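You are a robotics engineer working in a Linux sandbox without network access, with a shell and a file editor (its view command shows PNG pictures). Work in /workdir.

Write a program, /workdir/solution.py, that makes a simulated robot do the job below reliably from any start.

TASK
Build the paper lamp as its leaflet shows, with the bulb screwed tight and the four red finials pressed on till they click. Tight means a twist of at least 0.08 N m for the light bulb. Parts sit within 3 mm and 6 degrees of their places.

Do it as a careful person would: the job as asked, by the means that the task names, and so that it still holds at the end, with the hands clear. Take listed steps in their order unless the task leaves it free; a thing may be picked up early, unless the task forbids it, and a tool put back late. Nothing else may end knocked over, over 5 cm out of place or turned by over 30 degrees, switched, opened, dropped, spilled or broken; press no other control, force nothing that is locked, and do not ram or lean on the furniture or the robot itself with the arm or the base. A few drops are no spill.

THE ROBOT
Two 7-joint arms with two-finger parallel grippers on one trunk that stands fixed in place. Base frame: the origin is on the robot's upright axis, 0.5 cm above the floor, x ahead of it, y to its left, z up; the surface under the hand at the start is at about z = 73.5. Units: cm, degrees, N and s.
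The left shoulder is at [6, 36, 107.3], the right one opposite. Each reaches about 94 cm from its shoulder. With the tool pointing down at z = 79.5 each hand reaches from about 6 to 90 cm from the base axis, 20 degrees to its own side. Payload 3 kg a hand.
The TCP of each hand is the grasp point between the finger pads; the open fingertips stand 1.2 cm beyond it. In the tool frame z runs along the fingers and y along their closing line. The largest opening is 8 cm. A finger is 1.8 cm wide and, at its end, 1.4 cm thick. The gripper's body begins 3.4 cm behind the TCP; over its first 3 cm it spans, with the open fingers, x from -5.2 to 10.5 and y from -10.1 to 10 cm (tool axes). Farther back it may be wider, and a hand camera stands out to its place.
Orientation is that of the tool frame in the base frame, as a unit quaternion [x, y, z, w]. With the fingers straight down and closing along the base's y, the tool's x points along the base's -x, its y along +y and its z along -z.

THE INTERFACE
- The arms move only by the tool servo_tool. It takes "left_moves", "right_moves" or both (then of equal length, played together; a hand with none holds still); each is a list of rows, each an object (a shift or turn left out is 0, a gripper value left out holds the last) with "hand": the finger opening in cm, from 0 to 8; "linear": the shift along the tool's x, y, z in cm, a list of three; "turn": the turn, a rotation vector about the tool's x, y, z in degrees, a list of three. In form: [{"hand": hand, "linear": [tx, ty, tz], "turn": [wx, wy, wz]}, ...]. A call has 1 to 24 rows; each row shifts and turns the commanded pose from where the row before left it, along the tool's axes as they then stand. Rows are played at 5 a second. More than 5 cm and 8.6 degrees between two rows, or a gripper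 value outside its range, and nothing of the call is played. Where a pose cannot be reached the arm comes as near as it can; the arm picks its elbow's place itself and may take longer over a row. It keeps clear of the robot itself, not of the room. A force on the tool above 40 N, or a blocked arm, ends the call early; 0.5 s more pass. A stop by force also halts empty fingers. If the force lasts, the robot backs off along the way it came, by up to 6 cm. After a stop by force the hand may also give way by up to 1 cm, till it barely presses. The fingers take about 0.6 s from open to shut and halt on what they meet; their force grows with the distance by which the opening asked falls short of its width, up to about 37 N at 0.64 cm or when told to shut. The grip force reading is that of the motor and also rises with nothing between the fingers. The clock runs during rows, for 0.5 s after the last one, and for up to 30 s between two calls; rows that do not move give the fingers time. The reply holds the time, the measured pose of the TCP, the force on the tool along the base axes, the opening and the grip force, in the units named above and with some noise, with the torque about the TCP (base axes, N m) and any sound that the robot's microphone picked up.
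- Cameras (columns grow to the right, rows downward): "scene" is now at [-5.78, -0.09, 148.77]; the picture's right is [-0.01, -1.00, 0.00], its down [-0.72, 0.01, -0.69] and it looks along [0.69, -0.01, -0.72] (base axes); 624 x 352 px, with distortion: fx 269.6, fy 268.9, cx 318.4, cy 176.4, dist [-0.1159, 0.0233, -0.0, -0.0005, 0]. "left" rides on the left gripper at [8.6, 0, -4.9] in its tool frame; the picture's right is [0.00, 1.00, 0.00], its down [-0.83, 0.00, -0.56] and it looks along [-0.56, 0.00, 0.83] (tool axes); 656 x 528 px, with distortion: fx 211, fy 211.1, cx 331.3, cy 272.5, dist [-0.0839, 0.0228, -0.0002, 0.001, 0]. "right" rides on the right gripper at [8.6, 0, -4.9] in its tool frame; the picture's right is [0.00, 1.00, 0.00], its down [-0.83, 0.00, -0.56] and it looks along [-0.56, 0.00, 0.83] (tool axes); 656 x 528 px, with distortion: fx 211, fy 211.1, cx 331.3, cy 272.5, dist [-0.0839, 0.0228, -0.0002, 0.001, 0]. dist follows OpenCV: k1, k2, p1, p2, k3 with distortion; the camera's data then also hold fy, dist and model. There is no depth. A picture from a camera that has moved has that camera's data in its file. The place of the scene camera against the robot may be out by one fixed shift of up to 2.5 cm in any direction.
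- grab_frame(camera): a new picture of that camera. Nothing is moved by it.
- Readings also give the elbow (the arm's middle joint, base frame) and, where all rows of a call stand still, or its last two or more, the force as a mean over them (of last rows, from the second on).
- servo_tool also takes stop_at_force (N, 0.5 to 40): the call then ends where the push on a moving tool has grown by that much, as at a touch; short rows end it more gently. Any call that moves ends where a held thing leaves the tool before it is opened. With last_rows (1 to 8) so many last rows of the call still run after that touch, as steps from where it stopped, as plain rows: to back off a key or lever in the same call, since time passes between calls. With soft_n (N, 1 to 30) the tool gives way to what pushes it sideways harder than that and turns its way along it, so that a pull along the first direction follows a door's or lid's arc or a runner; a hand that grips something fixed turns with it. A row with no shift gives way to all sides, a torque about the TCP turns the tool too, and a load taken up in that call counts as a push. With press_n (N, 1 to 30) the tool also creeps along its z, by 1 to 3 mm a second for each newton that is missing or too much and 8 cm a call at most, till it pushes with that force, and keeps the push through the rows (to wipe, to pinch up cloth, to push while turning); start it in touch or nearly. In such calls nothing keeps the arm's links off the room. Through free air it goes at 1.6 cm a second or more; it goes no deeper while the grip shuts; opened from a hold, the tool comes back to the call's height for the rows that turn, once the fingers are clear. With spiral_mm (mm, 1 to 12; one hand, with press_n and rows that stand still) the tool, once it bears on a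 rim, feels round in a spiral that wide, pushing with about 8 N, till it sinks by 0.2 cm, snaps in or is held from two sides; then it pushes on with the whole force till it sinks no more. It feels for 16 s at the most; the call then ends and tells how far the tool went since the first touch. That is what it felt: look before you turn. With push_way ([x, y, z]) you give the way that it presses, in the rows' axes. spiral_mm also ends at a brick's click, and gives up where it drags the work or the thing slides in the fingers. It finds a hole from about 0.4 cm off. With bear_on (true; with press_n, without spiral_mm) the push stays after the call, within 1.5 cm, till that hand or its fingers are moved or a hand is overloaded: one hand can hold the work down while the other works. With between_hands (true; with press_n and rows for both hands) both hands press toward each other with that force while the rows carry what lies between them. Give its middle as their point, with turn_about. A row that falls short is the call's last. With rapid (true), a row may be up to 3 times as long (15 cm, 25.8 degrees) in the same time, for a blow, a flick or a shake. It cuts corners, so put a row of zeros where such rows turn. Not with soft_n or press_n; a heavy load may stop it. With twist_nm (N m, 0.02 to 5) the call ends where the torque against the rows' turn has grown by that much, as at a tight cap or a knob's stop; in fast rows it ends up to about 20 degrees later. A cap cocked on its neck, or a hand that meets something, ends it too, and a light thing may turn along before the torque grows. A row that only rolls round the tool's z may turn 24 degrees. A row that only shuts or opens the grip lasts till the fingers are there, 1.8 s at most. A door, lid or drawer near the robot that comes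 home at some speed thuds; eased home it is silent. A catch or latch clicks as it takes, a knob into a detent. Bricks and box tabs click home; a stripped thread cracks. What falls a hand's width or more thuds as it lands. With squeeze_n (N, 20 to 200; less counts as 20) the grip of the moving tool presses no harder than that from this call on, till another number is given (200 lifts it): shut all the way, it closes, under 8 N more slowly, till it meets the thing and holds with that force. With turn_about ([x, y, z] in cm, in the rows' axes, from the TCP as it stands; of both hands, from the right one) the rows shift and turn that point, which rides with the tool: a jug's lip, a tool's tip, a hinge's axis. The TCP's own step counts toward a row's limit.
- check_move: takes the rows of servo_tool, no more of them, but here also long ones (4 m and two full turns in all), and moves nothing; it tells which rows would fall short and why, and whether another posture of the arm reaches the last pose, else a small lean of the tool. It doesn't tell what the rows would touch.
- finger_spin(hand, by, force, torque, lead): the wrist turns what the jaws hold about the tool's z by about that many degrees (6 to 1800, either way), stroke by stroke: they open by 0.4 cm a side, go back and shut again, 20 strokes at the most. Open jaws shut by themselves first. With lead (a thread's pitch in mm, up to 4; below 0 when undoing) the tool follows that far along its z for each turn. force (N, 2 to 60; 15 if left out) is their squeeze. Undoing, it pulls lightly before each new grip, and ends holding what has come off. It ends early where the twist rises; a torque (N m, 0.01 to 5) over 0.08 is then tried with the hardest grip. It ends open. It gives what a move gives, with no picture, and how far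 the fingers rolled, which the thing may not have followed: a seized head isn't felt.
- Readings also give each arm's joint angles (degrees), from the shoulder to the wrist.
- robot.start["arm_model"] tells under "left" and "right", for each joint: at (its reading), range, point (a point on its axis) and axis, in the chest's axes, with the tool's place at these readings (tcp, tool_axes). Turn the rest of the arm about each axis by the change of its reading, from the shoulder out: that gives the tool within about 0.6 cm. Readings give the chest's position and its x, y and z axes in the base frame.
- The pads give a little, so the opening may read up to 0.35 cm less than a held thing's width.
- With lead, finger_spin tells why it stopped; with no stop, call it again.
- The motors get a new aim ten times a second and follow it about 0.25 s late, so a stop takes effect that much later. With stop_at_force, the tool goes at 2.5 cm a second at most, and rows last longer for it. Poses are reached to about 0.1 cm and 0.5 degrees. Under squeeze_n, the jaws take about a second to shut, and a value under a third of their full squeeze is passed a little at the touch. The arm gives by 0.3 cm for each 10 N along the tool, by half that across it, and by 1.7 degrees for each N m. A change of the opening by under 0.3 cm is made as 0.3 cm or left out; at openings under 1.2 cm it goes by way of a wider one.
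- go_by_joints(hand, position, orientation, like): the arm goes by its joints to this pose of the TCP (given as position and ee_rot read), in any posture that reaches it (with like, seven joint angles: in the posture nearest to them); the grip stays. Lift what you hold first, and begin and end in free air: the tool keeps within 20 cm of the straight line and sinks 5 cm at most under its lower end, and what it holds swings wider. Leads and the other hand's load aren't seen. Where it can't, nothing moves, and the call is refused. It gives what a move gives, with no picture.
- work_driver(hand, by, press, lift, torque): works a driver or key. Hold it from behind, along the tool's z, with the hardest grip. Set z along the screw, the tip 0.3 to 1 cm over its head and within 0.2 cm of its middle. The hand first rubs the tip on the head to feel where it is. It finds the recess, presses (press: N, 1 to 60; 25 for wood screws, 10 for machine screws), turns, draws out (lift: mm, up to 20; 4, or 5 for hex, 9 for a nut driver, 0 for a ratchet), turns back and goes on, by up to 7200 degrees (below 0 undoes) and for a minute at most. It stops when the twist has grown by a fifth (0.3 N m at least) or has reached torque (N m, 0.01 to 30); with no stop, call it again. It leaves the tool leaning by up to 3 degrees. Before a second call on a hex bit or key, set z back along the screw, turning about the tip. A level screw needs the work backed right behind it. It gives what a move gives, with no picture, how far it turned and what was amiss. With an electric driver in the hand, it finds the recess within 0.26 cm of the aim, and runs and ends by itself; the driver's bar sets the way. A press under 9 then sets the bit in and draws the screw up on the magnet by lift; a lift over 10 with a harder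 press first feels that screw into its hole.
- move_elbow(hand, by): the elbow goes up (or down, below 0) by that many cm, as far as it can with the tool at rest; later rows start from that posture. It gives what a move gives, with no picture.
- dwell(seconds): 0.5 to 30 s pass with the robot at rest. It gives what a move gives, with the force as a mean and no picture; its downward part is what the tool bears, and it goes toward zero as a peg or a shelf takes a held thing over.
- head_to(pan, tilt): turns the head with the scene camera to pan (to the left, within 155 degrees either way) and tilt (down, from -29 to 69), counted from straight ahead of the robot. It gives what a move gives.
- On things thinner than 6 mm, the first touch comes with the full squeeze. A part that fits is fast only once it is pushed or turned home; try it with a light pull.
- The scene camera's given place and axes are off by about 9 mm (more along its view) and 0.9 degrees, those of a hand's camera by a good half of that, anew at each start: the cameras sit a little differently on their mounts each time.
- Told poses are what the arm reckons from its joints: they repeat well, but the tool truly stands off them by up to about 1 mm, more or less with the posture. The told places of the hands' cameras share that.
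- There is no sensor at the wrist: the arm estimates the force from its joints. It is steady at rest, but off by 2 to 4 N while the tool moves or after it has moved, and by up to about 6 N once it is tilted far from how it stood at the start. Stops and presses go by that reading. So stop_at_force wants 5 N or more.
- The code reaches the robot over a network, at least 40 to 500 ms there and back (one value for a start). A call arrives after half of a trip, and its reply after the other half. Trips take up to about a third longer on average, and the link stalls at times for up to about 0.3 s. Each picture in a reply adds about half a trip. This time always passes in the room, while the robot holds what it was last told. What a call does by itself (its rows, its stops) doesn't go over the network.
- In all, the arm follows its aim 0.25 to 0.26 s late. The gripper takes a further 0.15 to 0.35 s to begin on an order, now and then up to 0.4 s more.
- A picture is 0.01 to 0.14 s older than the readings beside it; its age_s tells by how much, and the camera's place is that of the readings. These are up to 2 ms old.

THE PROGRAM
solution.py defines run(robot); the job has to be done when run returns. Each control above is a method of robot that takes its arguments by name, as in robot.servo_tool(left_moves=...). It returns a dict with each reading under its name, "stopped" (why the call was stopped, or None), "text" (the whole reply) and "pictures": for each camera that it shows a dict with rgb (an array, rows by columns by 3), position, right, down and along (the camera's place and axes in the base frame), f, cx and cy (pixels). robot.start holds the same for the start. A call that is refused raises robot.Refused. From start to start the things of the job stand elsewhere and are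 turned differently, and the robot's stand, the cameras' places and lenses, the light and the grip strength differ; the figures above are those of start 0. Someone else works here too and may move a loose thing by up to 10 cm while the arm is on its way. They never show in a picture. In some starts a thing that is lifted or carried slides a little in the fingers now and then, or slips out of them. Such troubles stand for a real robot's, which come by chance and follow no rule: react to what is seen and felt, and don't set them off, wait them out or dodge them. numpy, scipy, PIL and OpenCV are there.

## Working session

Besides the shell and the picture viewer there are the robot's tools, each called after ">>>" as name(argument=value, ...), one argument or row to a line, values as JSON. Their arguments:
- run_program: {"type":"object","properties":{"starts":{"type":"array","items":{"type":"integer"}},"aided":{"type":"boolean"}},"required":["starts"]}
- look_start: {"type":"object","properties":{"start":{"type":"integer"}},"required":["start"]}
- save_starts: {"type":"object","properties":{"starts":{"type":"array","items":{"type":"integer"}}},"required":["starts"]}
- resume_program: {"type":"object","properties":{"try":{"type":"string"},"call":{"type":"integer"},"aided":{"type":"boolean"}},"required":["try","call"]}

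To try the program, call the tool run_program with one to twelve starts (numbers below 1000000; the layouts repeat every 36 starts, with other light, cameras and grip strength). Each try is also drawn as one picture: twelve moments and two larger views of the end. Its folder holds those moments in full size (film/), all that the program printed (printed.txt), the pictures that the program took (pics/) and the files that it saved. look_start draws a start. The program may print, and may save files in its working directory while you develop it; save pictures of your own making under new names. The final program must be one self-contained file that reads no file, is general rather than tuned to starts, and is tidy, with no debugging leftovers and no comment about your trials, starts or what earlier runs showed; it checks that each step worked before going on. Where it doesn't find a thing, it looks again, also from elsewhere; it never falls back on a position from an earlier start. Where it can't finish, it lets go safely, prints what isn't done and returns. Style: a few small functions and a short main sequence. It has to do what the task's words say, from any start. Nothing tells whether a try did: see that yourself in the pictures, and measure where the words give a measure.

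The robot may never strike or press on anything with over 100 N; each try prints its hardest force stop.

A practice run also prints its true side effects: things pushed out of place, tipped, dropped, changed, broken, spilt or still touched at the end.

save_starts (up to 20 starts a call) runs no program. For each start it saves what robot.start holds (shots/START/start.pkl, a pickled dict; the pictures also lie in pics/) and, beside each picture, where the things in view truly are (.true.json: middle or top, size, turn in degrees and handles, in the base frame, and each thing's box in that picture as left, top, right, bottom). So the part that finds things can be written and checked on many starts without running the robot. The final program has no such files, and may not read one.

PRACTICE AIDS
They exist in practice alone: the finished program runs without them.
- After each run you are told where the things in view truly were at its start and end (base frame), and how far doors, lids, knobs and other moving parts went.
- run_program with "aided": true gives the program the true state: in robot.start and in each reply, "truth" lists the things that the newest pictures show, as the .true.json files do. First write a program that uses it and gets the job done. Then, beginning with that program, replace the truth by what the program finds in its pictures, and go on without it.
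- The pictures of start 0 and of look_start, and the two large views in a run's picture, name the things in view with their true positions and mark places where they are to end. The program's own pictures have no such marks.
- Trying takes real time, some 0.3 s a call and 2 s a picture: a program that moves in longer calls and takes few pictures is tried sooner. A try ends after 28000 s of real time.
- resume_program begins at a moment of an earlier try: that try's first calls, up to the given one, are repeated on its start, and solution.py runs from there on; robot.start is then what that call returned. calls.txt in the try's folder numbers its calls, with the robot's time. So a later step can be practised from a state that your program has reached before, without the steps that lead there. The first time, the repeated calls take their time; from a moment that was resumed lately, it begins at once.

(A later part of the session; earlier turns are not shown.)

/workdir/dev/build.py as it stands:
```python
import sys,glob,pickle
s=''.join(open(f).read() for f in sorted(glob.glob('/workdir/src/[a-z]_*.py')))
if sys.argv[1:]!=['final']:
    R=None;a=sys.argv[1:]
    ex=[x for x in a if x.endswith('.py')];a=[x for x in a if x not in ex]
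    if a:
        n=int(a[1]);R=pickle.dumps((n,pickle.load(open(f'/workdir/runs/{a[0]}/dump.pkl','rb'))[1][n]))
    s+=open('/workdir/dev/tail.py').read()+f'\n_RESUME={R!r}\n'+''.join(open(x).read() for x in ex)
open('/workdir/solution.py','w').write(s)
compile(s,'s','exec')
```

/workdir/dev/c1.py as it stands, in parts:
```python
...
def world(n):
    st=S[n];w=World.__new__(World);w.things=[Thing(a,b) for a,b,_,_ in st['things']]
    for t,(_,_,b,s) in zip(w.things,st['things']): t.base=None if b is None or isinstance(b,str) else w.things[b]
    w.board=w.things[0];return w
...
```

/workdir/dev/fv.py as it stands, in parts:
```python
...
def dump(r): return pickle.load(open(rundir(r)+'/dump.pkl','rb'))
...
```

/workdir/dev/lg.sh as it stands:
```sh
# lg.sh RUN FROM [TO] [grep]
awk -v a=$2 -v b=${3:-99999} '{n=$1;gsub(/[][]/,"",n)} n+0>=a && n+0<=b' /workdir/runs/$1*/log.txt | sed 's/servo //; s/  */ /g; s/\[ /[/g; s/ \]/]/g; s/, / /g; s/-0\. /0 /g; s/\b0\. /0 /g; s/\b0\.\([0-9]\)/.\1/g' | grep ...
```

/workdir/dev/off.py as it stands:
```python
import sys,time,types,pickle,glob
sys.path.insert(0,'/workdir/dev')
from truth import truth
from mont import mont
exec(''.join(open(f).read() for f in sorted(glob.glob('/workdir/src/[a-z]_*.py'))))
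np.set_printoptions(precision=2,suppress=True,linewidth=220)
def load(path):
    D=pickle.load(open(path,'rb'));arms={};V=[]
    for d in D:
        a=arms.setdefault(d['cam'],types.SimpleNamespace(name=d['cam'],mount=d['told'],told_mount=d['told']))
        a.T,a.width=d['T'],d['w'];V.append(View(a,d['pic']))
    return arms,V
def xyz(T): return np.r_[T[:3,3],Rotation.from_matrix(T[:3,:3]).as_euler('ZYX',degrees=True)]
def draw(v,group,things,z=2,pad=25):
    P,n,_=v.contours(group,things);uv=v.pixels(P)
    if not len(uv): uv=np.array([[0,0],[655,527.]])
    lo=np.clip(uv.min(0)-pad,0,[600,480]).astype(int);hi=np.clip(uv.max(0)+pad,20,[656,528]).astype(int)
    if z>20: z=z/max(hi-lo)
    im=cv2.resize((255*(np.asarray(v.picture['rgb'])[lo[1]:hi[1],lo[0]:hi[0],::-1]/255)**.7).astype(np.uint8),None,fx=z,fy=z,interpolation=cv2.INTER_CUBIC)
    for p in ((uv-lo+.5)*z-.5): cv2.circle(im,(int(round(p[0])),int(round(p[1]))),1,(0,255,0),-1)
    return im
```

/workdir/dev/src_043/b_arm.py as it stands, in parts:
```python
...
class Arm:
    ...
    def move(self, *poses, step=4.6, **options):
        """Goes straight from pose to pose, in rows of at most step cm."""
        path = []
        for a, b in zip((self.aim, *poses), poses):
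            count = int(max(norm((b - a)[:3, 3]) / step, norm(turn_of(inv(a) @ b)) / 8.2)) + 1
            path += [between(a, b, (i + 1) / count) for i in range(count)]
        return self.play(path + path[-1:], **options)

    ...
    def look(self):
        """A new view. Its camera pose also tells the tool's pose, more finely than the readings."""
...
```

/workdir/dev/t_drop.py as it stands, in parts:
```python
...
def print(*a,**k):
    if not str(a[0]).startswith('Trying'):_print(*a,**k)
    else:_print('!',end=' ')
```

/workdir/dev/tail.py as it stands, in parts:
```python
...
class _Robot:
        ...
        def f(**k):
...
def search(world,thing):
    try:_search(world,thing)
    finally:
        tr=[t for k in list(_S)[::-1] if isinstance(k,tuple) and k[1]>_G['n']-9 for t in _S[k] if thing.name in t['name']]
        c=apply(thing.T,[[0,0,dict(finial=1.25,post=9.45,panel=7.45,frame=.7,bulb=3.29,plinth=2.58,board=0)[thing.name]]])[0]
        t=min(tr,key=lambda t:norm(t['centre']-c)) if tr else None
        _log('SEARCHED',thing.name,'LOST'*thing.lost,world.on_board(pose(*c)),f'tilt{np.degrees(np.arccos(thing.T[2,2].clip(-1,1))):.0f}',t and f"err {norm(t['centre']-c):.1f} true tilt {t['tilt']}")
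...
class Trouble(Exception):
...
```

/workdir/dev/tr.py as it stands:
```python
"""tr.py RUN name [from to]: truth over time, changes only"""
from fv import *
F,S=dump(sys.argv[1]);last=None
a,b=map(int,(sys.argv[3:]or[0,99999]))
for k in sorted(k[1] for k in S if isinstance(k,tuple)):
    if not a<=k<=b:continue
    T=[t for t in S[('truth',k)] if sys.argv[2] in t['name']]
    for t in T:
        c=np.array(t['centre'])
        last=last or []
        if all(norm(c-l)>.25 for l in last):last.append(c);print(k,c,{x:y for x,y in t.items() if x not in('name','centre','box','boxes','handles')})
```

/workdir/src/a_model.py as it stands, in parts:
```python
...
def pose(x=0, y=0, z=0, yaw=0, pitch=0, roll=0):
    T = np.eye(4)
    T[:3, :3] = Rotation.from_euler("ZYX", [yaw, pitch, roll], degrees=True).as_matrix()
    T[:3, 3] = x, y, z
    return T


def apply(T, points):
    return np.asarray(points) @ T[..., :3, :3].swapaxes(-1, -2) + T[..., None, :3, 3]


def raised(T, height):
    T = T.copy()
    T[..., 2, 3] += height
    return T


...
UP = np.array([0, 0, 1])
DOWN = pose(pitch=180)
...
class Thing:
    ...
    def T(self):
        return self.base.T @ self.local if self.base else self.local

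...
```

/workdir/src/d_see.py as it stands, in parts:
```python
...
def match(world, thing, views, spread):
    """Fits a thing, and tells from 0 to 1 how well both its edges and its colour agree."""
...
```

View /workdir/dev/m.png

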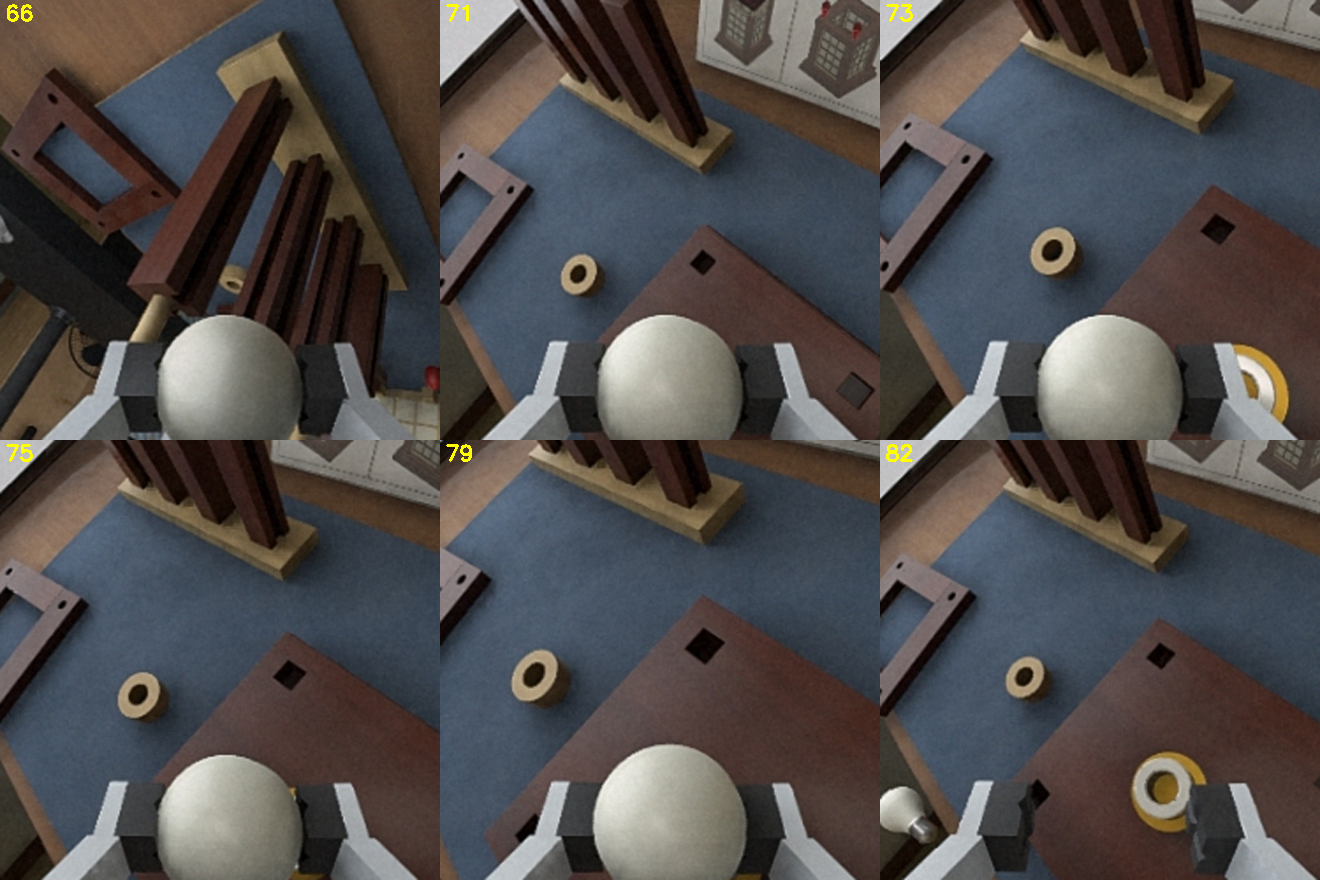

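```bash
cd /workdir && cat > dev/bs.py <<'E'
from fv import *
import re
for run in sorted(sum([glob.glob(f'/workdir/runs/{b}_*') for b in sys.argv[1:]],[])):
    try:F,S=pickle.load(open(run+'/dump.pkl','rb'))
    except Exception: continue
    L=open(run+'/log.txt').read().split('\n')
    for i,l in enumerate(L):
        m=re.search(r'===== bulb@(\d+)(\S+) .*grasp \[(.*)\]',l)
        if not m or '*' in m[2]:continue
        g=[float(x) for x in m[3].split()];G=pose(*g)@inv(DOWN);ax=-G[2,:3]
        out=[]
        for l2 in L[i+1:]:
            if '=====' in l2 or 'finge' in l2 or 'TROUBLE' in l2:break
            n=int(re.match(r'\[(\d+)',l2)[1]) if l2.startswith('[') else 0
            if 'gap' in l2 and not out:
                k=max(k[1] for k in S if isinstance(k,tuple) and k[1]<n);T=S[('truth',k)]
                b=[t for t in T if 'bulb' in t['name']];p=[t for t in T if 'plinth' in t['name']]
                out.append(f"tilt {b[0]['tilt'] if b else '?'} {'STOP' if 'row' in l2 else 'free'}")
            if 'first touch' in l2:
                k=min(k[1] for k in S if isinstance(k,tuple) and k[1]>n);b=[t for t in S[('truth',k)] if 'bulb' in t['name']]
                out.append(('sank ' if 'sank' in l2 else 'NOT ')+re.search(r"touch': (\[.*?\])",l2)[1]+f" ->{b[0]['tilt'] if b else '?'}")
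        print(run[14:],m[2],'base in tool',ax.round(2),*out)
E
cd dev && python3 bs.py 028 030 031 036 045
```

```text
028_start0 l18/60 base in tool [-0.87 -0.    0.5 ] tilt 1 free
028_start10 l46/30 base in tool [ 0.5  -0.    0.87] tilt 1 free
028_start14 r38/40 base in tool [ 0.64 -0.    0.77] tilt 4 STOP
028_start15 r37/40 base in tool [ 0.64 -0.    0.77] tilt 1 free
028_start16 r37/40 base in tool [ 0.64 -0.    0.77]
028_start16 r37/40 base in tool [ 0.64 -0.    0.77] tilt 1 STOP
028_start4 r28/40 base in tool [ 0.64 -0.    0.77] tilt 1 STOP
030_start0 l18/60 base in tool [-0.87 -0.    0.5 ] tilt 3 STOP
030_start12 l31/36 base in tool [ 0.47 -0.34  0.81] tilt 1 STOP
030_start16 r37/40 base in tool [ 0.64 -0.    0.77]
030_start16 r27/50 base in tool [ 0.77 -0.    0.64] tilt 1 free
030_start24 r27/40 base in tool [ 0.64 -0.    0.77] tilt 0 free
030_start8 l15/59 base in tool [-0.79 -0.34  0.51] tilt 6 STOP
030_start9 r27/50 base in tool [ 0.77 -0.    0.64] tilt 0 free
031_start109 r38/40 base in tool [ 0.64 -0.    0.77] tilt 3 STOP
031_start110 l47/30 base in tool [ 0.5  -0.    0.87] tilt 5 STOP
031_start110 r27/50 base in tool [ 0.77 -0.    0.64] tilt 2 STOP
031_start110 r37/40 base in tool [ 0.64 -0.    0.77] tilt 3 STOP
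031_start111 r37/40 base in tool [ 0.64 -0.    0.77] tilt 2 free
031_start113 l32/53 base in tool [-0.72 -0.34  0.6 ] tilt 5 STOP
031_start114 l28/53 base in tool [-0.72  0.34  0.6 ] tilt 1 free
031_start115 r17/60 base in tool [-0.87 -0.    0.5 ] tilt 1 free
031_start119 l38/30 base in tool [ 0.5  -0.    0.87] tilt 1 free
031_start121 l27/53 base in tool [-0.72 -0.34  0.6 ] tilt 0 free
031_start125 r36/40 base in tool [ 0.64 -0.    0.77] tilt 1 free
031_start126 l27/50 base in tool [-0.77  0.    0.64] tilt 3 STOP
031_start127 l28/50 base in tool [ 0.77 -0.    0.64] tilt 2 free
036_start166 r27/50 base in tool [ 0.77 -0.    0.64] tilt 1 free
036_start167 l37/40 base in tool [ 0.64 -0.    0.77] tilt 5 STOP sank [-0.01, 0.01, 0.0] ->0
036_start169 l48/30 base in tool [ 0.5  -0.    0.87] tilt 2 free
036_start171 r48/30 base in tool [ 0.5  -0.    0.87]
036_start171 r47/30 base in tool [ 0.5  -0.    0.87] tilt 0 STOP sank [-0.12, -0.05, -0.43] ->0
036_start172 l26/50 base in tool [ 0.77 -0.    0.64]
036_start172 r27/50 base in tool [ 0.77 -0.    0.64] tilt 0 free
036_start173 r36/40 base in tool [ 0.64 -0.    0.77] tilt 0 free
045_start128 r38/40 base in tool [ 0.64 -0.    0.77] tilt 1 STOP sank [-0.03, -0.07, -0.43] ->0
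045_start188 l47/30 base in tool [ 0.5  -0.    0.87] tilt 2 free
045_start192 r17/62 base in tool [-0.81  0.34  0.47] tilt 3 STOP sank [-0.1, -0.08, -0.73] ->0
045_start202 r27/50 base in tool [ 0.77 -0.    0.64] tilt 1 free
045_start203 r15/62 base in tool [-0.81 -0.34  0.47] tilt 1 free
045_start204 r28/40 base in tool [ 0.64 -0.    0.77] tilt 0 STOP sank [-0.01, 0.01, -0.01] ->0
045_start205 l48/30 base in tool [ 0.5  -0.    0.87] tilt 2 STOP sank [0.0, 0.0, -0.01] ->0
045_start206 l26/62 base in tool [-0.81  0.34  0.47] tilt 6 STOP NOT [0.47, 0.01, -0.68] ->16
045_start207 r48/30 base in tool [ 0.5  -0.    0.87] tilt 1 STOP sank [-0.13, -0.14, -0.05] ->0
045_start208 r36/40 base in tool [ 0.64 -0.    0.77] tilt 1 STOP sank [-0.24, -0.37, -0.42] ->2
045_start209 r27/50 base in tool [ 0.77 -0.    0.64] tilt 1 STOP sank [-0.01, 0.0, -0.38] ->0
045_start210 r47/30 base in tool [ 0.5  -0.    0.87] tilt 0 free
```

```bash
cd /workdir && cat > dev/by.py <<'E'
from fv import *
import re
for run in sorted(sum([glob.glob(f'/workdir/runs/{b}_*') for b in sys.argv[1:]],[])):
    try:F,S=pickle.load(open(run+'/dump.pkl','rb'))
    except Exception: continue
    L=open(run+'/log.txt').read().split('\n')
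    def e(f,key='T'):
        n=f['views'][-1]['pic']['id'];b=[t for t in S[('truth',n)] if 'bulb' in t['name']]
        if not b:return '?',0
        z=f[key][:3,2];d=(np.degrees(np.arctan2(z[1],z[0]))-b[0]['yaw']+45)%90-45
        c=apply(f[key],[[0,0,3.29]])[0]-b[0]['centre']
        return f"{d:+.0f}({c@np.cross(UP,z):+.2f})",b[0]['yaw']
    for i,l in enumerate(L):
        m=re.search(r'===== bulb@(\d+)(\S+) .*grasp \[(.*)\]',l)
        if not m or '*' in m[2]:continue
        g=[float(x) for x in m[3].split()];G=pose(*g)@inv(DOWN);ax=-G[2,:3]
        fs=[F[int(x)] for x in re.findall(r'fit#(\d+) bulb','\n'.join(L[i+1:i+25]))][:3]
        if len(fs)==3 and fs[2]['held']:print(run[14:],ax.round(1),e(fs[0],'T0')[0],*[e(f)[0] for f in fs],'turn',e(fs[2])[1]-e(fs[1])[1])
E
cd dev && python3 by.py 030 031 036 045
```

```text
030_start0 [-0.9 -0.   0.5] -42(-0.01) -44(+0.02) -43(-0.02) -43(+0.00) turn 0.0
030_start12 [ 0.5 -0.3  0.8] -10(-0.02) -10(+0.02) -10(+0.03) -11(+0.05) turn 1.0
030_start16 [ 0.8 -0.   0.6] +5(-0.05) +5(-0.01) +5(+0.01) +4(+0.06) turn 1.0
030_start24 [ 0.6 -0.   0.8] +27(-0.00) +28(-0.01) +28(-0.02) +28(+0.02) turn 0.0
030_start8 [-0.8 -0.3  0.5] +3(-0.08) +3(-0.08) -42(+0.00) +6(-0.00) turn 0.0
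030_start9 [ 0.8 -0.   0.6] +0(+0.03) +0(+0.05) +0(+0.06) -2(+0.11) turn 2.0
031_start109 [ 0.6 -0.   0.8] +1(+0.00) -0(+0.06) -0(+0.07) -0(+0.07) turn 0.0
031_start110 [ 0.5 -0.   0.9] +0(-0.00) +0(+0.03) +0(+0.03) +7(+0.03) turn -7.0
031_start110 [ 0.8 -0.   0.6] -40(+0.05) -40(-0.05) -40(-0.04) -41(-0.02) turn 1.0
031_start110 [ 0.6 -0.   0.8] +26(-0.02) +26(+0.00) +26(-0.00) +26(+0.02) turn 0.0
031_start111 [ 0.6 -0.   0.8] -40(-0.00) -40(+0.08) -40(+0.09) -44(+0.06) turn 4.0
031_start113 [-0.7 -0.3  0.6] -40(+0.07) -44(+0.09) -44(+0.09) +44(+0.05) turn 3.0
031_start114 [-0.7  0.3  0.6] +41(+0.03) +41(-0.00) +40(+0.01) +41(-0.04) turn -1.0
031_start115 [-0.9 -0.   0.5] -40(+0.01) -41(-0.02) -40(-0.02) -41(+0.03) turn 1.0
031_start119 [ 0.5 -0.   0.9] +27(+0.07) +27(+0.05) +27(+0.06) +26(+0.08) turn 0.0
031_start121 [-0.7 -0.3  0.6] -0(-0.05) +0(+0.04) -0(+0.08) +1(+0.05) turn -1.0
031_start125 [ 0.6 -0.   0.8] +40(+0.02) +40(+0.04) +40(+0.00) +40(+0.01) turn -1.0
031_start126 [-0.8  0.   0.6] -39(+0.04) -42(+0.02) -43(+0.06) -43(+0.05) turn 1.0
031_start127 [ 0.8 -0.   0.6] -19(+0.01) -16(-0.04) -17(+0.01) -14(-0.00) turn -3.0
036_start166 [ 0.8 -0.   0.6] -0(-0.03) -0(-0.04) -0(-0.03) +0(-0.03) turn -1.0
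036_start167 [ 0.6 -0.   0.8] -40(+0.03) -40(-0.00) -40(+0.03) -42(-0.01) turn 2.0
036_start169 [ 0.5 -0.   0.9] -41(-0.00) -41(+0.03) -41(+0.07) -42(+0.00) turn 1.0
036_start171 [ 0.5 -0.   0.9] +40(+0.05) +41(+0.12) +41(+0.14) +44(+0.08) turn -3.0
036_start171 [ 0.5 -0.   0.9] +44(+0.05) +45(+0.09) +45(+0.10) +45(+0.13) turn 0.0
036_start172 [ 0.8 -0.   0.6] -41(+0.04) -40(+0.09) -41(+0.09) -40(+0.06) turn 0.0
036_start172 [ 0.8 -0.   0.6] -6(+0.08) -6(+0.07) -6(+0.05) -5(+0.04) turn -1.0
036_start173 [ 0.6 -0.   0.8] +41(-0.07) +40(-0.02) +41(-0.03) +42(+0.08) turn -1.0
045_start128 [ 0.6 -0.   0.8] +40(-0.05) +40(+0.07) +41(+0.06) -44(+0.12) turn -6.0
045_start188 [ 0.5 -0.   0.9] +7(+0.08) +7(+0.09) +7(+0.11) +5(+0.02) turn 1.0
045_start192 [-0.8  0.3  0.5] -7(+0.01) -5(-0.00) -4(-0.03) -3(-0.08) turn -1.0
045_start202 [ 0.8 -0.   0.6] -0(+0.00) -0(-0.02) -0(-0.01) -0(+0.02) turn 0.0
045_start203 [-0.8 -0.3  0.5] -40(+0.03) -41(+0.00) -41(-0.01) -41(+0.03) turn 0.0
045_start204 [ 0.6 -0.   0.8] +27(+0.06) +28(+0.06) +28(+0.05) +31(+0.01) turn -3.0
045_start205 [ 0.5 -0.   0.9] -42(-0.01) -41(+0.02) -41(+0.02) -42(+0.03) turn 1.0
045_start206 [-0.8  0.3  0.5] -44(+0.16) -39(-0.02) -36(+0.03) -28(-0.00) turn -8.0
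045_start207 [ 0.5 -0.   0.9] +40(-0.00) +41(+0.14) +41(+0.14) +42(+0.10) turn -1.0
045_start208 [ 0.6 -0.   0.8] -40(+0.03) -40(+0.06) -40(+0.06) -41(+0.08) turn 1.0
045_start209 [ 0.8 -0.   0.6] +41(-0.04) +40(+0.00) +41(+0.02) +41(+0.00) turn 0.0
045_start210 [ 0.5 -0.   0.9] -41(-0.02) -41(+0.08) -40(+0.07) -40(+0.05) turn 0.0
```

```bash
cd /workdir && grep -h "sank" runs/045_start207/calls.txt | cut -c1-400 | head -2; sh dev/lg.sh 045_start204 40 800 "=====|LOCATE|SEARCH|TROUBLE|fit#[0-9]+ finial 14|heard" | tail -75; python3 dev/tr.py 045_start204 finial 0 900 | cut -c1-140 | head -30
```

```text
[69] fit#39 finial 14 .00 [0 0 0 0 0 0.]
[69] fit#40 finial 14 .81 [.07 .31 -.02 0 0 0.]
[69] fit#41 finial 14 .72 [.51 .06 -.03 0 0 0.]
[69] fit#42 finial 14 .77 [.3 .32 -.06 0 0 0.]
[69] fit#43 finial 14 .00 [0 0 0 0 0 0.]
[69] fit#44 finial 14 .72 [.51 .06 -.03 0 0 0.]
[69] fit#45 finial 14 .77 [.3 .32 -.06 0 0 0.]
[69] fit#46 finial 14 .78 [.46 -.1 -.01 0 0 0.]
[69] fit#47 finial 14 .70 [-.21 .3 -.49 0 0 0.]
[69] fit#48 finial 14 .00 [0 0 0 0 0 0.]
[69] fit#49 finial 14 .72 [.51 .06 -.03 0 0 0.]
[69] fit#50 finial 14 .78 [.46 -.1 -.01 0 0 0.]
[69] fit#51 finial 14 .76 [.29 .31 -.05 0 0 0.]
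[69] fit#52 finial 14 .70 [-.21 .3 -.49 0 0 0.]
[69] fit#53 finial 14 .00 [0 0 0 0 0 0.]
[69] fit#54 finial 14 .78 [.46 -.1 -.01 0 0 0.]
[69] fit#55 finial 14 .76 [.29 .31 -.05 0 0 0.]
[69] fit#56 finial 14 .69 [.11 .45 -.03 0 0 0.]
[69] fit#57 finial 14 .71 [-.21 .29 -.5 0 0 0.]
[69] fit#58 finial 14 .00 [-.16 .57 .35 0 0 0.]
[69] fit#59 finial 14 .28 [.09 -.18 -.21 0 0 0.]
[93] LOCATE #60 finial 4 .06
[115] LOCATE #61 finial 8 .36
[136] LOCATE #62 finial 12 .18
[158] LOCATE #63 finial 16 .01
[182] LOCATE #64 finial 20 .01
[211] LOCATE #65 finial 24 .57
[211] SEARCHED finial [5.21 -35.32 1.16] tilt90 err 21.1 true tilt 0
[211] ===== bulb@211r28/40 [-18.88 5.04 .04] -> [3.98 0 4.46] grasp [-.2 0 5. 0 -40. 0.]
[253] ===== post@253l20/20 [11.51 14.4 .13] -> [-2.24 6.26 1.84] grasp [0 -.3 15.9 90. -20. 0.]
[284] ===== post@284r20/20 [-2.21 6.29 1.8] -> [10.18 6.17 1.8] grasp [0 0 15.7 180. -20. 0.]
[320] ===== post@320l20/20 [11.49 20.59 .12] -> [-2.18 6.3 1.79] grasp [-.3 0 15.9 0 -20. 0.]
[349] ===== post@349r10/10 [-2.2 6.33 1.79] -> [10.08 -6.24 1.76] grasp [0 0 15.7 90. 10. 0.]
[384] ===== post@384l10/10 [11.5 26.81 .16] -> [-2.22 6.23 1.83] grasp [0 0 15.7 0 -10. 0.]
[421] ===== post@421l20/20 [11.5 33.03 .16] -> [-2.3 -6.13 1.86] grasp [0 0 15.7 0 -20. 0.]
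[450] ===== pane@450r10/10 [5.96 -16.52 -.02] -> [-2.25 .1 3.22] grasp [0 0 14.1 0 -10. 0.]
[482] ===== pane@482r30/30 [-2.3 .06 3.21] -> [10.1 -.05 3.21] grasp [0 0 14.1 0 -30. 0.]
[506] ===== pane@506r10/10 [5.97 -22.14 -0.] -> [3.92 6.19 3.26] grasp [0 0 14.1 0 -10. 0.]
[535] ===== fini@535r25/25* [3.71 -11.54 -.03] -> [-5.04 -22.51 0.] grasp [0 .1 2.2 -90. 25. 0.]
[545] TROUBLE the right hand has no clear way ['transfer' 'insert' 'travel' 'go' 'route']
[546] TROUBLE the right hand has no clear way ['put_down' 'insert' 'travel' 'go' 'route']
[565] ===== pane@565r10/10 [5.99 -27.75 -0.] -> [3.81 -6.16 3.26] grasp [0 0 14.1 0 -10. 0.]
[591] ===== pane@591r2/0 [5.97 -33.37 .01] -> [-2.33 .12 3.23] grasp [0 0 14.1 0 0 0.]
[620] ===== fram@620l10/10 [-6.95 32.75 -.07] -> [3.83 .03 18.24] grasp [0 6.2 1.7 180. -10. 0.]
[655] ===== fini@655r15/15 [-11.79 7.53 -.03] -> [10.12 6.16 19.84] grasp [-.1 .2 2.3 110. 15. 0.]
[705] r t1458 24 15 [80.84 -5.76 98.48] F [.6 -.9 1.7] w .0 j3 -1.1 row 13 (right): F as was ask {'heard': 'snap'} 
[707] ===== fini@707r10/10 [-3.56 -16.07 .01] -> [10.04 -6.23 19.88] grasp [0 0 1.4 110. -10. 0.]
[745] r t1521 24 15 [80.75 -18.41 98.49] F [.0 -1.8 2.5] w .0 j3 3.2 row 13 (right): F as was ask {'heard': 'snap'} 
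[747] ===== fini@747r5/5 [-13.95 -30.87 -0.] -> [-2.28 6.35 19.9] grasp [0 0 1.4 -70. 5. -0.]
[786] r t1596 24 15 [69.25 -4.96 98.61] F [-1.8 -2.5 -.6] w .0 j3 -.7 row 11 (right): F as was ask {'heard': 'snap'} 
[788] ===== SLIDE finial right [5.18 -35.29 1.19] -> [1.65 -40.13 1.19]
[798] TROUBLE a finial lies where no hand can take it ['run' 'run' 'install' 'advance' 'work_free']
2 [59.8 -3.6 76.4] {'size': [2.2, 2.2, 2.5], 'yaw': -54.0, 'tilt': 0, 'foot_top_z': [75.1, 77.6]}
2 [ 67.5 -27.4  76.4] {'size': [2.2, 2.2, 2.5], 'yaw': -7.0, 'tilt': 0, 'foot_top_z': [75.1, 77.6]}
2 [ 74.8 -22.9  76.4] {'size': [2.2, 2.2, 2.5], 'yaw': 78.0, 'tilt': 0, 'foot_top_z': [75.1, 77.6]}
196 [ 75.7 -46.7  76.4] {'size': [2.2, 2.2, 2.5], 'yaw': -154.0, 'tilt': 0, 'foot_top_z': [75.1, 77.6]}
545 [ 74.8 -22.9  78.9] {'size': [2.2, 2.2, 2.5], 'yaw': 78.0, 'tilt': 0, 'foot_top_z': [77.7, 80.2]}
553 [ 58.9 -39.9  83.7] {'size': [2.2, 2.2, 2.5], 'yaw': 123.0, 'tilt': 0, 'foot_top_z': [82.5, 85.0]}
555 [ 54.5 -44.   81. ] {'size': [2.2, 2.2, 2.5], 'yaw': 123.0, 'tilt': 0, 'foot_top_z': [79.7, 82.3]}
557 [ 56.7 -41.9  81.3] {'size': [2.2, 2.2, 2.5], 'yaw': 123.0, 'tilt': 0, 'foot_top_z': [80.0, 82.6]}
562 [ 56.7 -41.9  76.4] {'size': [2.2, 2.2, 2.5], 'yaw': 123.0, 'tilt': 0, 'foot_top_z': [75.1, 77.6]}
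674 [59.8 -3.6 90.6] {'size': [2.2, 2.2, 2.5], 'yaw': -54.0, 'tilt': 0, 'foot_top_z': [89.3, 91.9]}
682 [ 82.7  -8.3 100.1] {'size': [2.2, 2.2, 2.5], 'yaw': 36.0, 'tilt': 0, 'foot_top_z': [98.9, 101.4]}
684 [ 80.8  -2.6 100.1] {'size': [2.2, 2.2, 2.5], 'yaw': 36.0, 'tilt': 0, 'foot_top_z': [98.9, 101.4]}
686 [ 81.7  -5.5 100.2] {'size': [2.2, 2.2, 2.5], 'yaw': 36.0, 'tilt': 0, 'foot_top_z': [98.9, 101.4]}
691 [81.6 -5.4 96.2] {'size': [2.2, 2.2, 2.5], 'yaw': 36.0, 'tilt': 0, 'foot_top_z': [95.0, 97.5]}
719 [ 67.4 -27.4  78.3] {'size': [2.2, 2.2, 2.5], 'yaw': -7.0, 'tilt': 0, 'foot_top_z': [77.1, 79.6]}
725 [ 80.3 -14.9 100.2] {'size': [2.2, 2.2, 2.5], 'yaw': -98.0, 'tilt': 0, 'foot_top_z': [98.9, 101.4]}
727 [ 82.3 -20.6 100.2] {'size': [2.2, 2.2, 2.5], 'yaw': -98.0, 'tilt': 0, 'foot_top_z': [98.9, 101.4]}
729 [ 81.3 -17.8 100.1] {'size': [2.2, 2.2, 2.5], 'yaw': -98.0, 'tilt': 0, 'foot_top_z': [98.9, 101.4]}
734 [ 81.3 -17.8  96.2] {'size': [2.2, 2.2, 2.5], 'yaw': -98.0, 'tilt': 0, 'foot_top_z': [95.0, 97.5]}
758 [ 56.8 -41.8  78.4] {'size': [2.2, 2.2, 2.5], 'yaw': 123.0, 'tilt': 0, 'foot_top_z': [77.1, 79.6]}
765 [ 68.7  -7.9 100.1] {'size': [2.2, 2.2, 2.5], 'yaw': -43.0, 'tilt': 1, 'foot_top_z': [98.8, 101.4]}
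767 [ 69.9  -2.  100.2] {'size': [2.2, 2.2, 2.5], 'yaw': -43.0, 'tilt': 1, 'foot_top_z': [98.9, 101.4]}
769 [ 69.3  -4.9 100.1] {'size': [2.2, 2.2, 2.5], 'yaw': -43.0, 'tilt': 0, 'foot_top_z': [98.9, 101.4]}
774 [69.2 -5.  96.2] {'size': [2.2, 2.2, 2.5], 'yaw': -43.0, 'tilt': 1, 'foot_top_z': [94.9, 97.5]}
803 [ 73.5 -52.7  75.4] {'size': [2.2, 2.2, 2.5], 'yaw': 109.0, 'tilt': 146, 'foot_top_z': [73.7, 77.0]}
```

```bash
cd /workdir && sh dev/lg.sh 045_start188 117 175 | cut -c1-200 | head -70; sh dev/lg.sh 045_start188 176 700 "=====|TROUB|leant"; grep -n "sank" runs/045_start207/*.txt | cut -c1-300 | head -3
```

```text
[117] LOCATE #40 bulb 12 .73
[117] SEARCHED bulb [20.89 27.79 .62] tilt77 err .2 true tilt 76
[117] fit#41 finial 14 .00 [0 0 0 0 0 0.]
[117] fit#42 finial 14 .73 [0 .18 0 0 0 0.]
[117] fit#43 finial 14 .79 [.1 0 .01 0 0 0.]
[117] fit#44 finial 14 .60 [0 .17 .05 0 0 0.]
[117] fit#45 finial 14 .56 [.46 .09 -.01 0 0 0.]
[117] fit#46 finial 14 .00 [0 0 0 0 0 0.]
[117] fit#47 finial 14 .73 [0 .18 0 0 0 0.]
[117] fit#48 finial 14 .60 [0 .17 .05 0 0 0.]
[117] fit#49 finial 14 .56 [.46 .09 -.01 0 0 0.]
[117] fit#50 finial 14 .78 [.09 0 .02 0 0 0.]
[117] fit#51 finial 14 .00 [0 0 0 0 0 0.]
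[117] fit#52 finial 14 .60 [0 .17 .05 0 0 0.]
[117] fit#53 finial 14 .56 [.46 .09 -.01 0 0 0.]
[117] fit#54 finial 14 .70 [0 .17 .01 0 0 0.]
[117] fit#55 finial 14 .78 [.09 0 .02 0 0 0.]
[117] fit#56 finial 14 .00 [0 0 0 0 0 0.]
[117] fit#57 finial 14 .56 [.46 .09 -.01 0 0 0.]
[117] fit#58 finial 14 .70 [0 .17 .01 0 0 0.]
[117] fit#59 finial 14 .78 [.09 0 .02 0 0 0.]
[117] fit#60 finial 14 .56 [0 -.67 .05 0 0 0.]
[117] fit#61 finial 14 .65 [-.24 .27 -.46 0 0 0.]
[117] fit#62 finial 14 .25 [.25 -.43 -.26 0 0 0.]
[117] ===== post@117l40/50* [11.47 26.81 .17] -> [1.51 -11.5 1.2] grasp [0 .5 15.7 -90. -40. 0.]
[118] l t287 1 [78.85 13.83 96.26] F [-.7 .6 .1] w 3.31 j3 3.7 
[119] l t291 12 [77.2 12.44 97.52] F [.6 -.4 1.5] w 3.31 j3 3.7 
[120] l t294 10 [77.58 11.21 95.91] F [.0 -.6 1.8] w 3.31 j3 6.3 
[121] fit#63 post 1 .62 [.09 .03 -.02 -.26 0 0.]
[122] l t296 2 [77.64 11.1 93.09] F [.9 -.2 1.7] w 3.31 j3 4.1 
[123] fit#64 post 1 .70 [0 0 0 0 0 0.]
[124] l t299 9 7 [77.28 9.35 91.05] F [.1 .8 .6] w 3.31 j3 4.7 
[125] l t301 1 [77.29 9.37 91.06] F [-.1 .8 .5] w 2.41 j3 4.7 
[126] l t302 2 [77.29 9.4 94.23] F [.7 -.6 .4] w 2.41 j3 4.9 
[127] fit#65 post held 1 .55 [-.02 .05 -.07 -.04 -.32 .09]
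[128] l t307 10 [62.53 -.81 96.12] F [.5 -.9 -.1] w 2.41 j3 5.7 
[129] l t310 13 [50.62 -20.71 93.36] F [-.4 .6 -.9] w 2.41 j3 -19.5 
[130] go_by l t312 0 [50.65 -20.73 93.35] F [-1.0 .9 -1.0] w 2.41 j3 -.4 
[131] l t314 7 [43.08 -30.23 79.32] F [-.1 2.3 -1.5] w 2.41 j3 -6.0 
[132] l t317 5 [44.34 -29.12 89.0] F [.4 1.5 -1.7] w 2.41 j3 -4.0 
[133] l t318 5 [40.18 -32.05 93.26] F [-1.2 1.4 -1.9] w 2.41 j3 -1.8 
[133] TROUBLE the left hand was stopped on its way ['transfer' 'insert' 'take_aim' 'go' 'follow']
[134] fit#66 post held 1 .71 [-.09 .05 .1 -.01 .72 .11]
[135] l t324 12 [54.66 -10.24 95.91] F [.3 -.7 -1.1] w 2.41 j3 8.9 
[136] go_by l t326 0 [54.64 -10.28 95.93] F [.1 1.1 .4] w 2.41 j3 1.6 
[137] l t330 16 [77.22 9.45 94.29] F [-.3 .3 .4] w 2.41 j3 14.3 
[138] go_by l t331 0 [77.19 9.4 94.35] F [-.4 -.7 .3] w 2.41 j3 4.1 
[139] l t333 3 [80.06 8.84 95.54] F [-1.5 -.6 .6] w 2.41 j3 4.3 
[141] l t336 4 [74.2 10.26 95.55] F [.8 -.9 1.0] w 2.41 j3 2.8 
[143] l t338 3 [77.09 9.54 95.48] F [1.0 .1 .4] w 2.41 j3 3.1 
[144] fit#67 post held 4 .63 [-.11 0 .05 .05 -1.28 -.23]
[144] fit#68 board 4 .53 [.03 .04 0 -.09 0 0.]
[144] fit#69 board 4 .54 [-.04 .01 -.01 -.05 0 0.]
[145] l t341 3 [77.22 9.58 93.07] F [1.1 -.3 1.7] w 2.41 j3 2.8 
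[146] l t344 12 5 [77.26 9.58 92.57] F [.7 -1.2 2.7] w 2.41 j3 3.0 row 10 (left): F as was aske gap1.05
[147] l t345 2 [77.14 9.58 93.55] F [1.6 -.5 1.1] w 2.41 j3 3.1 
[148] l t347 3 [80.16 8.93 95.54] F [.6 -2.3 .1] w 2.41 j3 3.4 
[150] l t350 4 [74.39 10.31 95.47] F [-.2 -1.4 1.8] w 2.41 j3 4.1 
[152] l t353 3 [77.26 9.62 95.47] F [.0 .1 .7] w 2.41 j3 4.2 
[153] fit#70 post held 3 .63 [-.05 -.01 .01 -.03 .05 .06]
[153] fit#71 board 3 .53 [-.01 -.02 0 -.07 0 0.]
[153] fit#72 board 3 .52 [-.02 -.01 -.01 -.01 0 0.]
[154] l t356 3 [77.19 9.69 93.1] F [.3 -.2 1.8] w 2.41 j3 4.6 
[155] l t359 13 5 [77.18 9.66 92.56] F [.9 -.1 2.8] w 2.41 j3 4.7 row 10 (left): F as was aske gap1.12
[156] l t361 2 [77.15 9.72 93.49] F [.9 .1 1.1] w 2.41 j3 4.8 
[157] l t363 3 [80.11 8.89 95.4] F [-.3 -.6 1.4] w 2.41 j3 5.0 
[159] l t365 4 [74.31 10.38 95.54] F [1.8 .4 .9] w 2.41 j3 5.8 
[161] l t368 3 [77.26 9.63 95.46] F [-.6 -.4 .9] w 2.41 j3 5.9 
[162] fit#73 post held 3 .65 [-.02 0 .01 -.01 .06 .04]
[162] fit#74 board 3 .52 [.02 .03 .02 .02 0 0.]
[254] ===== post@254l40/50* [11.52 27.17 1.81] -> [.1 -12.89 1.2] grasp [0 .9 16.2 -90. -40. 0.]
[267] TROUBLE the left hand was stopped on its way ['transfer' 'insert' 'take_aim' 'go' 'follow']
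[352] ===== post@352l40/50* [11.45 26.74 .1] -> [3.33 37.74 1.2] grasp [0 .5 15.7 -90. -40. 0.]
[379] ===== post@379l40/50* [11.46 32.98 .17] -> [1.56 -11.13 1.2] grasp [-.9 0 16.2 0 -40. 0.]
[395] TROUBLE the left hand was stopped on its way ['transfer' 'insert' 'travel' 'go' 'follow']
[414] ===== post@414l50/40* [11.49 26.66 .18] -> [-8.84 18.4 1.2] grasp [-1.1 0 16. 0 -50. 0.]
[441] ===== post@441l60/30* [11.53 20.63 .04] -> [-2.56 -11.72 1.2] grasp [0 .6 13.4 90. 60. -0.]
[466] ===== bulb@466l17/17* [24.18 27.26 -.09] -> [-9.91 -11.8 .72] grasp [-.3 0 4.9 0 -60. 0.]
[502] ===== bulb@502l47/30 [-10. -11.69 .75] -> [3.99 .12 4.54] grasp [-.1 0 5. 0 -30. 0.]
[544] ===== post@544l30/60* [-8.86 18.51 1.22] -> [11.5 26.8 .1] grasp [-.7 0 15.5 0 -60. 0.]
[572] ===== post@572l0/0* [-2.59 -11.73 1.14] -> [-11.47 3.09 1.2] grasp [0 .7 13. 90. 90. 0.]
[605] ===== post@605r30/60 [-11.45 3.13 1.17] -> [-2.33 -6.13 1.8] grasp [0 .7 15.5 -90. -60. 0.]
[652] ===== post@652l40/50 [3.22 37.72 1.14] -> [10.01 -6.44 1.8] grasp [0 .6 15.6 -90. -50. 0.]
[687] ===== post@687r0/0 [10.1 -6.34 1.81] -> [10.12 6.12 1.74] grasp [0 0 15.7 0 0 0.]
runs/045_start207/log.txt:133:[93] servo r t168 3  [68.08, -7.42, 84.55] F [0.5, -0.4, 1.2] w 3.49 j3 3.8 row 3 (right): it sank and b {'the right tool went since the first touch': [-0.13, -0.14, -0.05]} 
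```

```bash
cd /workdir && sh dev/lg.sh 045_start209 531 710 "=====|TROUB|leant|F as|held|first|heard" | cut -c1-150; sh dev/lg.sh 045_start209 612 630 | cut -c1-150;  python3 dev/tr.py 045_start209 finial 600 710 | cut -c1-140 | tail -5
```

```text
[531] ===== fini@531r0/0 [5.94 -36.4 .06] -> [-15.99 7.46 19.82] grasp [0 0 1.4 0 0 0.]
[542] fit#195 finial held 1 .63 [.01 .01 .01 0 0 -.01]
[551] fit#196 finial held 4 .59 [0 .01 .01 0 -.04 -.03]
[553] r t941 13 5 [46.34 3.84 96.7] F [1.2 -.6 .3] w 2.08 j3 2.1 row 12 (right): F as was ask gap1.51
[560] fit#199 finial held 3 .63 [0 0 0 0 -.04 -.02]
[562] r t951 12 5 [46.28 3.87 96.7] F [1.2 -1.0 -.6] w 2.08 j3 3.1 row 12 (right): F as was ask gap1.48
[569] fit#202 finial held 3 .61 [0 0 0 0 -.03 -.02]
[573] r t964 7 6 [46.35 3.74 96.09] F [.3 -.3 1.0] w 2.08 j3 4.0 row 7 (right): F as was aske gap0.26
[574] fit#205 finial held 1 .60 [0 .01 -.01 0 0 -.02]
[584] r t976 24 15 [46.36 3.88 98.1] F [1.0 .1 -.3] w .0 j3 5.7 row 10 (right): F as was ask {'heard': 'snap'} 
[586] ===== fini@586r0/0 [11.34 -36.9 -.01] -> [-17.3 -4.82 19.83] grasp [0 0 1.4 -50. 0 0.]
[597] fit#211 finial held 1 .63 [0 .02 .01 0 0 0.]
[608] fit#212 finial held 4 .64 [0 -.04 0 0 -.01 -.04]
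[613] fit#215 finial held 1 .56 [0 -.02 0 0 0 -.02]
[623] r t1034 24 15 [43.9 -8.3 98.1] F [.2 -.9 2.9] w .0 j3 3.7 row 11 (right): F as was ask 
[625] r t1038 24 25 [43.85 -8.3 98.02] F [.8 -.9 2.5] w .0 j3 3.9 row 13 (right): F as was ask 
[627] r t1043 24 34 [43.92 -8.35 98.09] F [-.9 -.5 5.0] w .0 j3 4.0 row 16 (right): F as was ask 
[628] TROUBLE a finial does not click ['run' 'run' 'install' 'advance' 'press_home']
[649] r t1081 24 15 [43.93 -8.31 98.09] F [.9 -.9 3.0] w .0 j3 8.3 row 11 (right): F as was ask 
[651] r t1085 24 25 [43.9 -8.36 98.03] F [.0 -.4 1.9] w .0 j3 8.4 row 12 (right): F as was ask 
[653] r t1090 24 34 [43.86 -8.33 98.06] F [-.4 -.9 4.1] w .0 j3 8.5 row 14 (right): F as was ask 
[654] TROUBLE a finial does not click ['run' 'run' 'install' 'advance' 'press_home']
[676] r t1127 24 15 [43.99 -8.25 98.1] F [-.1 -.4 2.9] w .0 j3 -7.5 row 11 (right): F as was ask 
[678] r t1132 24 25 [43.92 -8.38 98.07] F [.0 -1.4 3.0] w .0 j3 -7.3 row 13 (right): F as was ask 
[680] r t1136 24 34 [44.08 -8.35 98.09] F [-.2 -1.1 4.8] w .0 j3 -6.9 row 15 (right): F as was ask 
[681] TROUBLE a finial does not click ['run' 'run' 'install' 'advance' 'press_home']
[702] r t1173 24 15 [44.14 -8.16 98.14] F [-.1 -1.0 4.7] w .0 j3 -6.6 row 10 (right): F as was ask 
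[703] r t1174 2 [43.94 -8.2 98.94] F [1.0 .0 -.9] w .0 j3 -6.5 {'heard': 'snap'} 
[612] r t1021 7 6 [43.85 -8.4 95.83] F [.4 -.6 3.9] w 2.08 j3 .3 gap0.23
[613] fit#215 finial held 1 .56 [0 -.02 0 0 0 -.02]
[614] r t1023 1 [43.84 -8.41 95.93] F [1.8 .1 -.9] w 3.0 j3 .3 
[615] r t1024 3 [43.84 -8.36 98.94] F [.8 .4 -2.2] w 3.0 j3 .5 
[616] fit#216 finial 1 .65 [-.01 -.02 0 0 0 0.]
[617] r t1026 1 [43.84 -8.35 98.93] F [.8 .4 -2.2] w .0 j3 .5 
[618] r t1028 7 [43.81 -8.32 101.81] F [.5 -.5 -.8] w .0 j3 3.5 
[619] fit#217 finial 1 .73 [-.01 -.03 0 0 0 0.]
[620] r t1029 2 [43.82 -8.33 101.79] F [.5 -.5 -.8] w .0 j3 3.5 
[621] fit#218 finial 1 .74 [0 0 0 0 0 0.]
[622] r t1032 9 7 [43.83 -8.31 99.03] F [1.1 -.1 1.1] w .0 j3 3.7 
[623] r t1034 24 15 [43.9 -8.3 98.1] F [.2 -.9 2.9] w .0 j3 3.7 row 11 (right): F as was ask 
[624] r t1035 2 [43.85 -8.35 98.86] F [1.2 -.3 -1.5] w .0 j3 3.8 
[625] r t1038 24 25 [43.85 -8.3 98.02] F [.8 -.9 2.5] w .0 j3 3.9 row 13 (right): F as was ask 
[626] r t1039 2 [43.82 -8.46 98.91] F [.9 .3 -1.3] w .0 j3 3.9 
[627] r t1043 24 34 [43.92 -8.35 98.09] F [-.9 -.5 5.0] w .0 j3 4.0 row 16 (right): F as was ask 
[628] r t1044 2 [43.75 -8.45 98.81] F [1.4 -.3 -1.3] w .0 j3 4.1 
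[628] TROUBLE a finial does not click ['run' 'run' 'install' 'advance' 'press_home']
[629] r t1045 3 [43.83 -8.38 98.9] F [1.4 .2 -1.2] w .0 j3 3.7 
606 [46.5 -6.8 99.6] {'size': [2.2, 2.2, 2.5], 'yaw': 48.0, 'tilt': 0, 'foot_top_z': [98.3, 100.9]}
608 [43.8 -8.3 99.6] {'size': [2.2, 2.2, 2.5], 'yaw': 47.0, 'tilt': 0, 'foot_top_z': [98.3, 100.9]}
613 [46.   3.7 95.6] {'size': [2.2, 2.2, 2.5], 'yaw': -114.0, 'tilt': 1, 'foot_top_z': [94.3, 96.9]}
613 [43.8 -8.4 95.6] {'size': [2.2, 2.2, 2.5], 'yaw': 47.0, 'tilt': 0, 'foot_top_z': [94.4, 96.9]}
683 [44.1 -8.2 95.7] {'size': [2.2, 2.2, 2.5], 'yaw': 41.0, 'tilt': 0, 'foot_top_z': [94.5, 97.0]}
```

```bash
cd /workdir && cat > dev/t_y.py <<'E'
def show(world,arm,tag):
    arm.look();T=_S[('truth',_G['n'])];c=arm.T[:3,3]
    print(tag,_G['n'],world.sounds,[(t['name'][-5:],t['centre'],t['tilt']) for t in T if norm((t['centre']-c)[:2])<1 or 'frame' in t['name']])
def install(world,name):
    arm=world.arms[1];start=arm.aim;show(world,arm,'0')
    for a in (0,90,180,270):
        d=pose(yaw=a)[:3,0]
        arm.move(pose(*.8*d)@raised(start,-4.5),step=.19,stop_at_force=20);s=set(world.sounds);arm.move(raised(arm.aim,1.2),start);show(world,arm,(a,s))
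        if world.sounds:break
    raise Trouble('end')
def clear_hands(w):pass
E
python3 dev/build.py 045_start209 626 dev/t_y.py
```

```text
(no output)
```

>>> resume_program(
  try="045_start209",
  call=626,
  aided=true,
)

```text
start 209: the program ran to its end; ended at 1044 s after 6 calls; force stops 0; side effects: none; picture: runs/046_start209/film.png
truly, at the start (base frame, cm): lamp plinth middle [51.2, -3.5, 77.3], turned 79.0 degrees; grooved post middle [75.6, 27.1, 84.2], turned -95.0 degrees; grooved post middle [75.1, 20.9, 84.2], turned -5.0 degrees; grooved post middle [74.6, 14.7, 84.2], turned -5.0 degrees; grooved post middle [74.1, 8.6, 84.2], turned -95.0 degrees; paper panel middle [66.1, -22.0, 82.1], turned 175.0 degrees; paper panel middle [65.6, -27.6, 82.1], turned 175.0 degrees; paper panel middle [65.2, -33.2, 82.1], turned 175.0 degrees; paper panel middle [64.7, -38.8, 82.1], turned 175.0 degrees; top frame middle [56.5, 28.0, 75.3], turned -152.0 degrees; light bulb middle [65.5, 10.6, 76.1], turned 69.0 degrees; red finial middle [71.6, -1.3, 75.9], turned -130.0 degrees; red finial middle [64.5, -41.7, 75.9], turned 163.0 degrees; red finial middle [42.6, -34.6, 75.9], turned -172.0 degrees; blue work board middle [61.5, -4.8, 75.0], turned -95.0 degrees; folded yellow t-shirt middle [57.6, -66.6, 76.8], turned -93.0 degrees
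truly, at the end (base frame, cm): lamp plinth middle [51.2, -3.5, 77.3], turned 79.0 degrees; grooved post middle [43.9, -8.3, 85.9], turned -11.0 degrees; grooved post middle [46.3, 3.8, 85.9], turned -101.0 degrees; grooved post middle [56.1, -10.8, 85.9], turned 79.0 degrees; grooved post middle [58.5, 1.4, 85.9], turned 169.0 degrees; paper panel middle [57.3, -4.6, 85.4], turned -101.0 degrees; paper panel middle [52.4, 2.6, 85.4], turned 169.0 degrees; paper panel middle [50.1, -9.6, 85.4], turned -11.0 degrees; paper panel middle [45.1, -2.2, 85.4], turned -101.0 degrees; top frame middle [51.2, -3.5, 93.6], turned -101.0 degrees; red finial middle [58.5, 1.4, 95.6], turned -170.0 degrees; red finial middle [46.3, 3.8, 95.6], turned -114.0 degrees; red finial middle [56.1, -10.8, 95.6], turned -58.0 degrees; red finial middle [44.0, -8.3, 95.7], turned 48.0 degrees; blue work board middle [61.5, -4.8, 75.0], turned -95.0 degrees
0 629 set() [(' post', [43.9, -8.4, 85.9], 0), ('frame', [51.2, -3.5, 93.6], 0), ('inial', [43.9, -8.4, 95.7], 0)]
(0, set()) 632 {'snap'} [(' post', [43.9, -8.3, 85.9], 0), ('frame', [51.2, -3.5, 93.6], 0), ('inial', [44.0, -8.3, 95.7], 0)]
Stopping: end. Not done: bulb, post, panel, frame, finial.
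END calls 632 clock 1044 cpu 0
```

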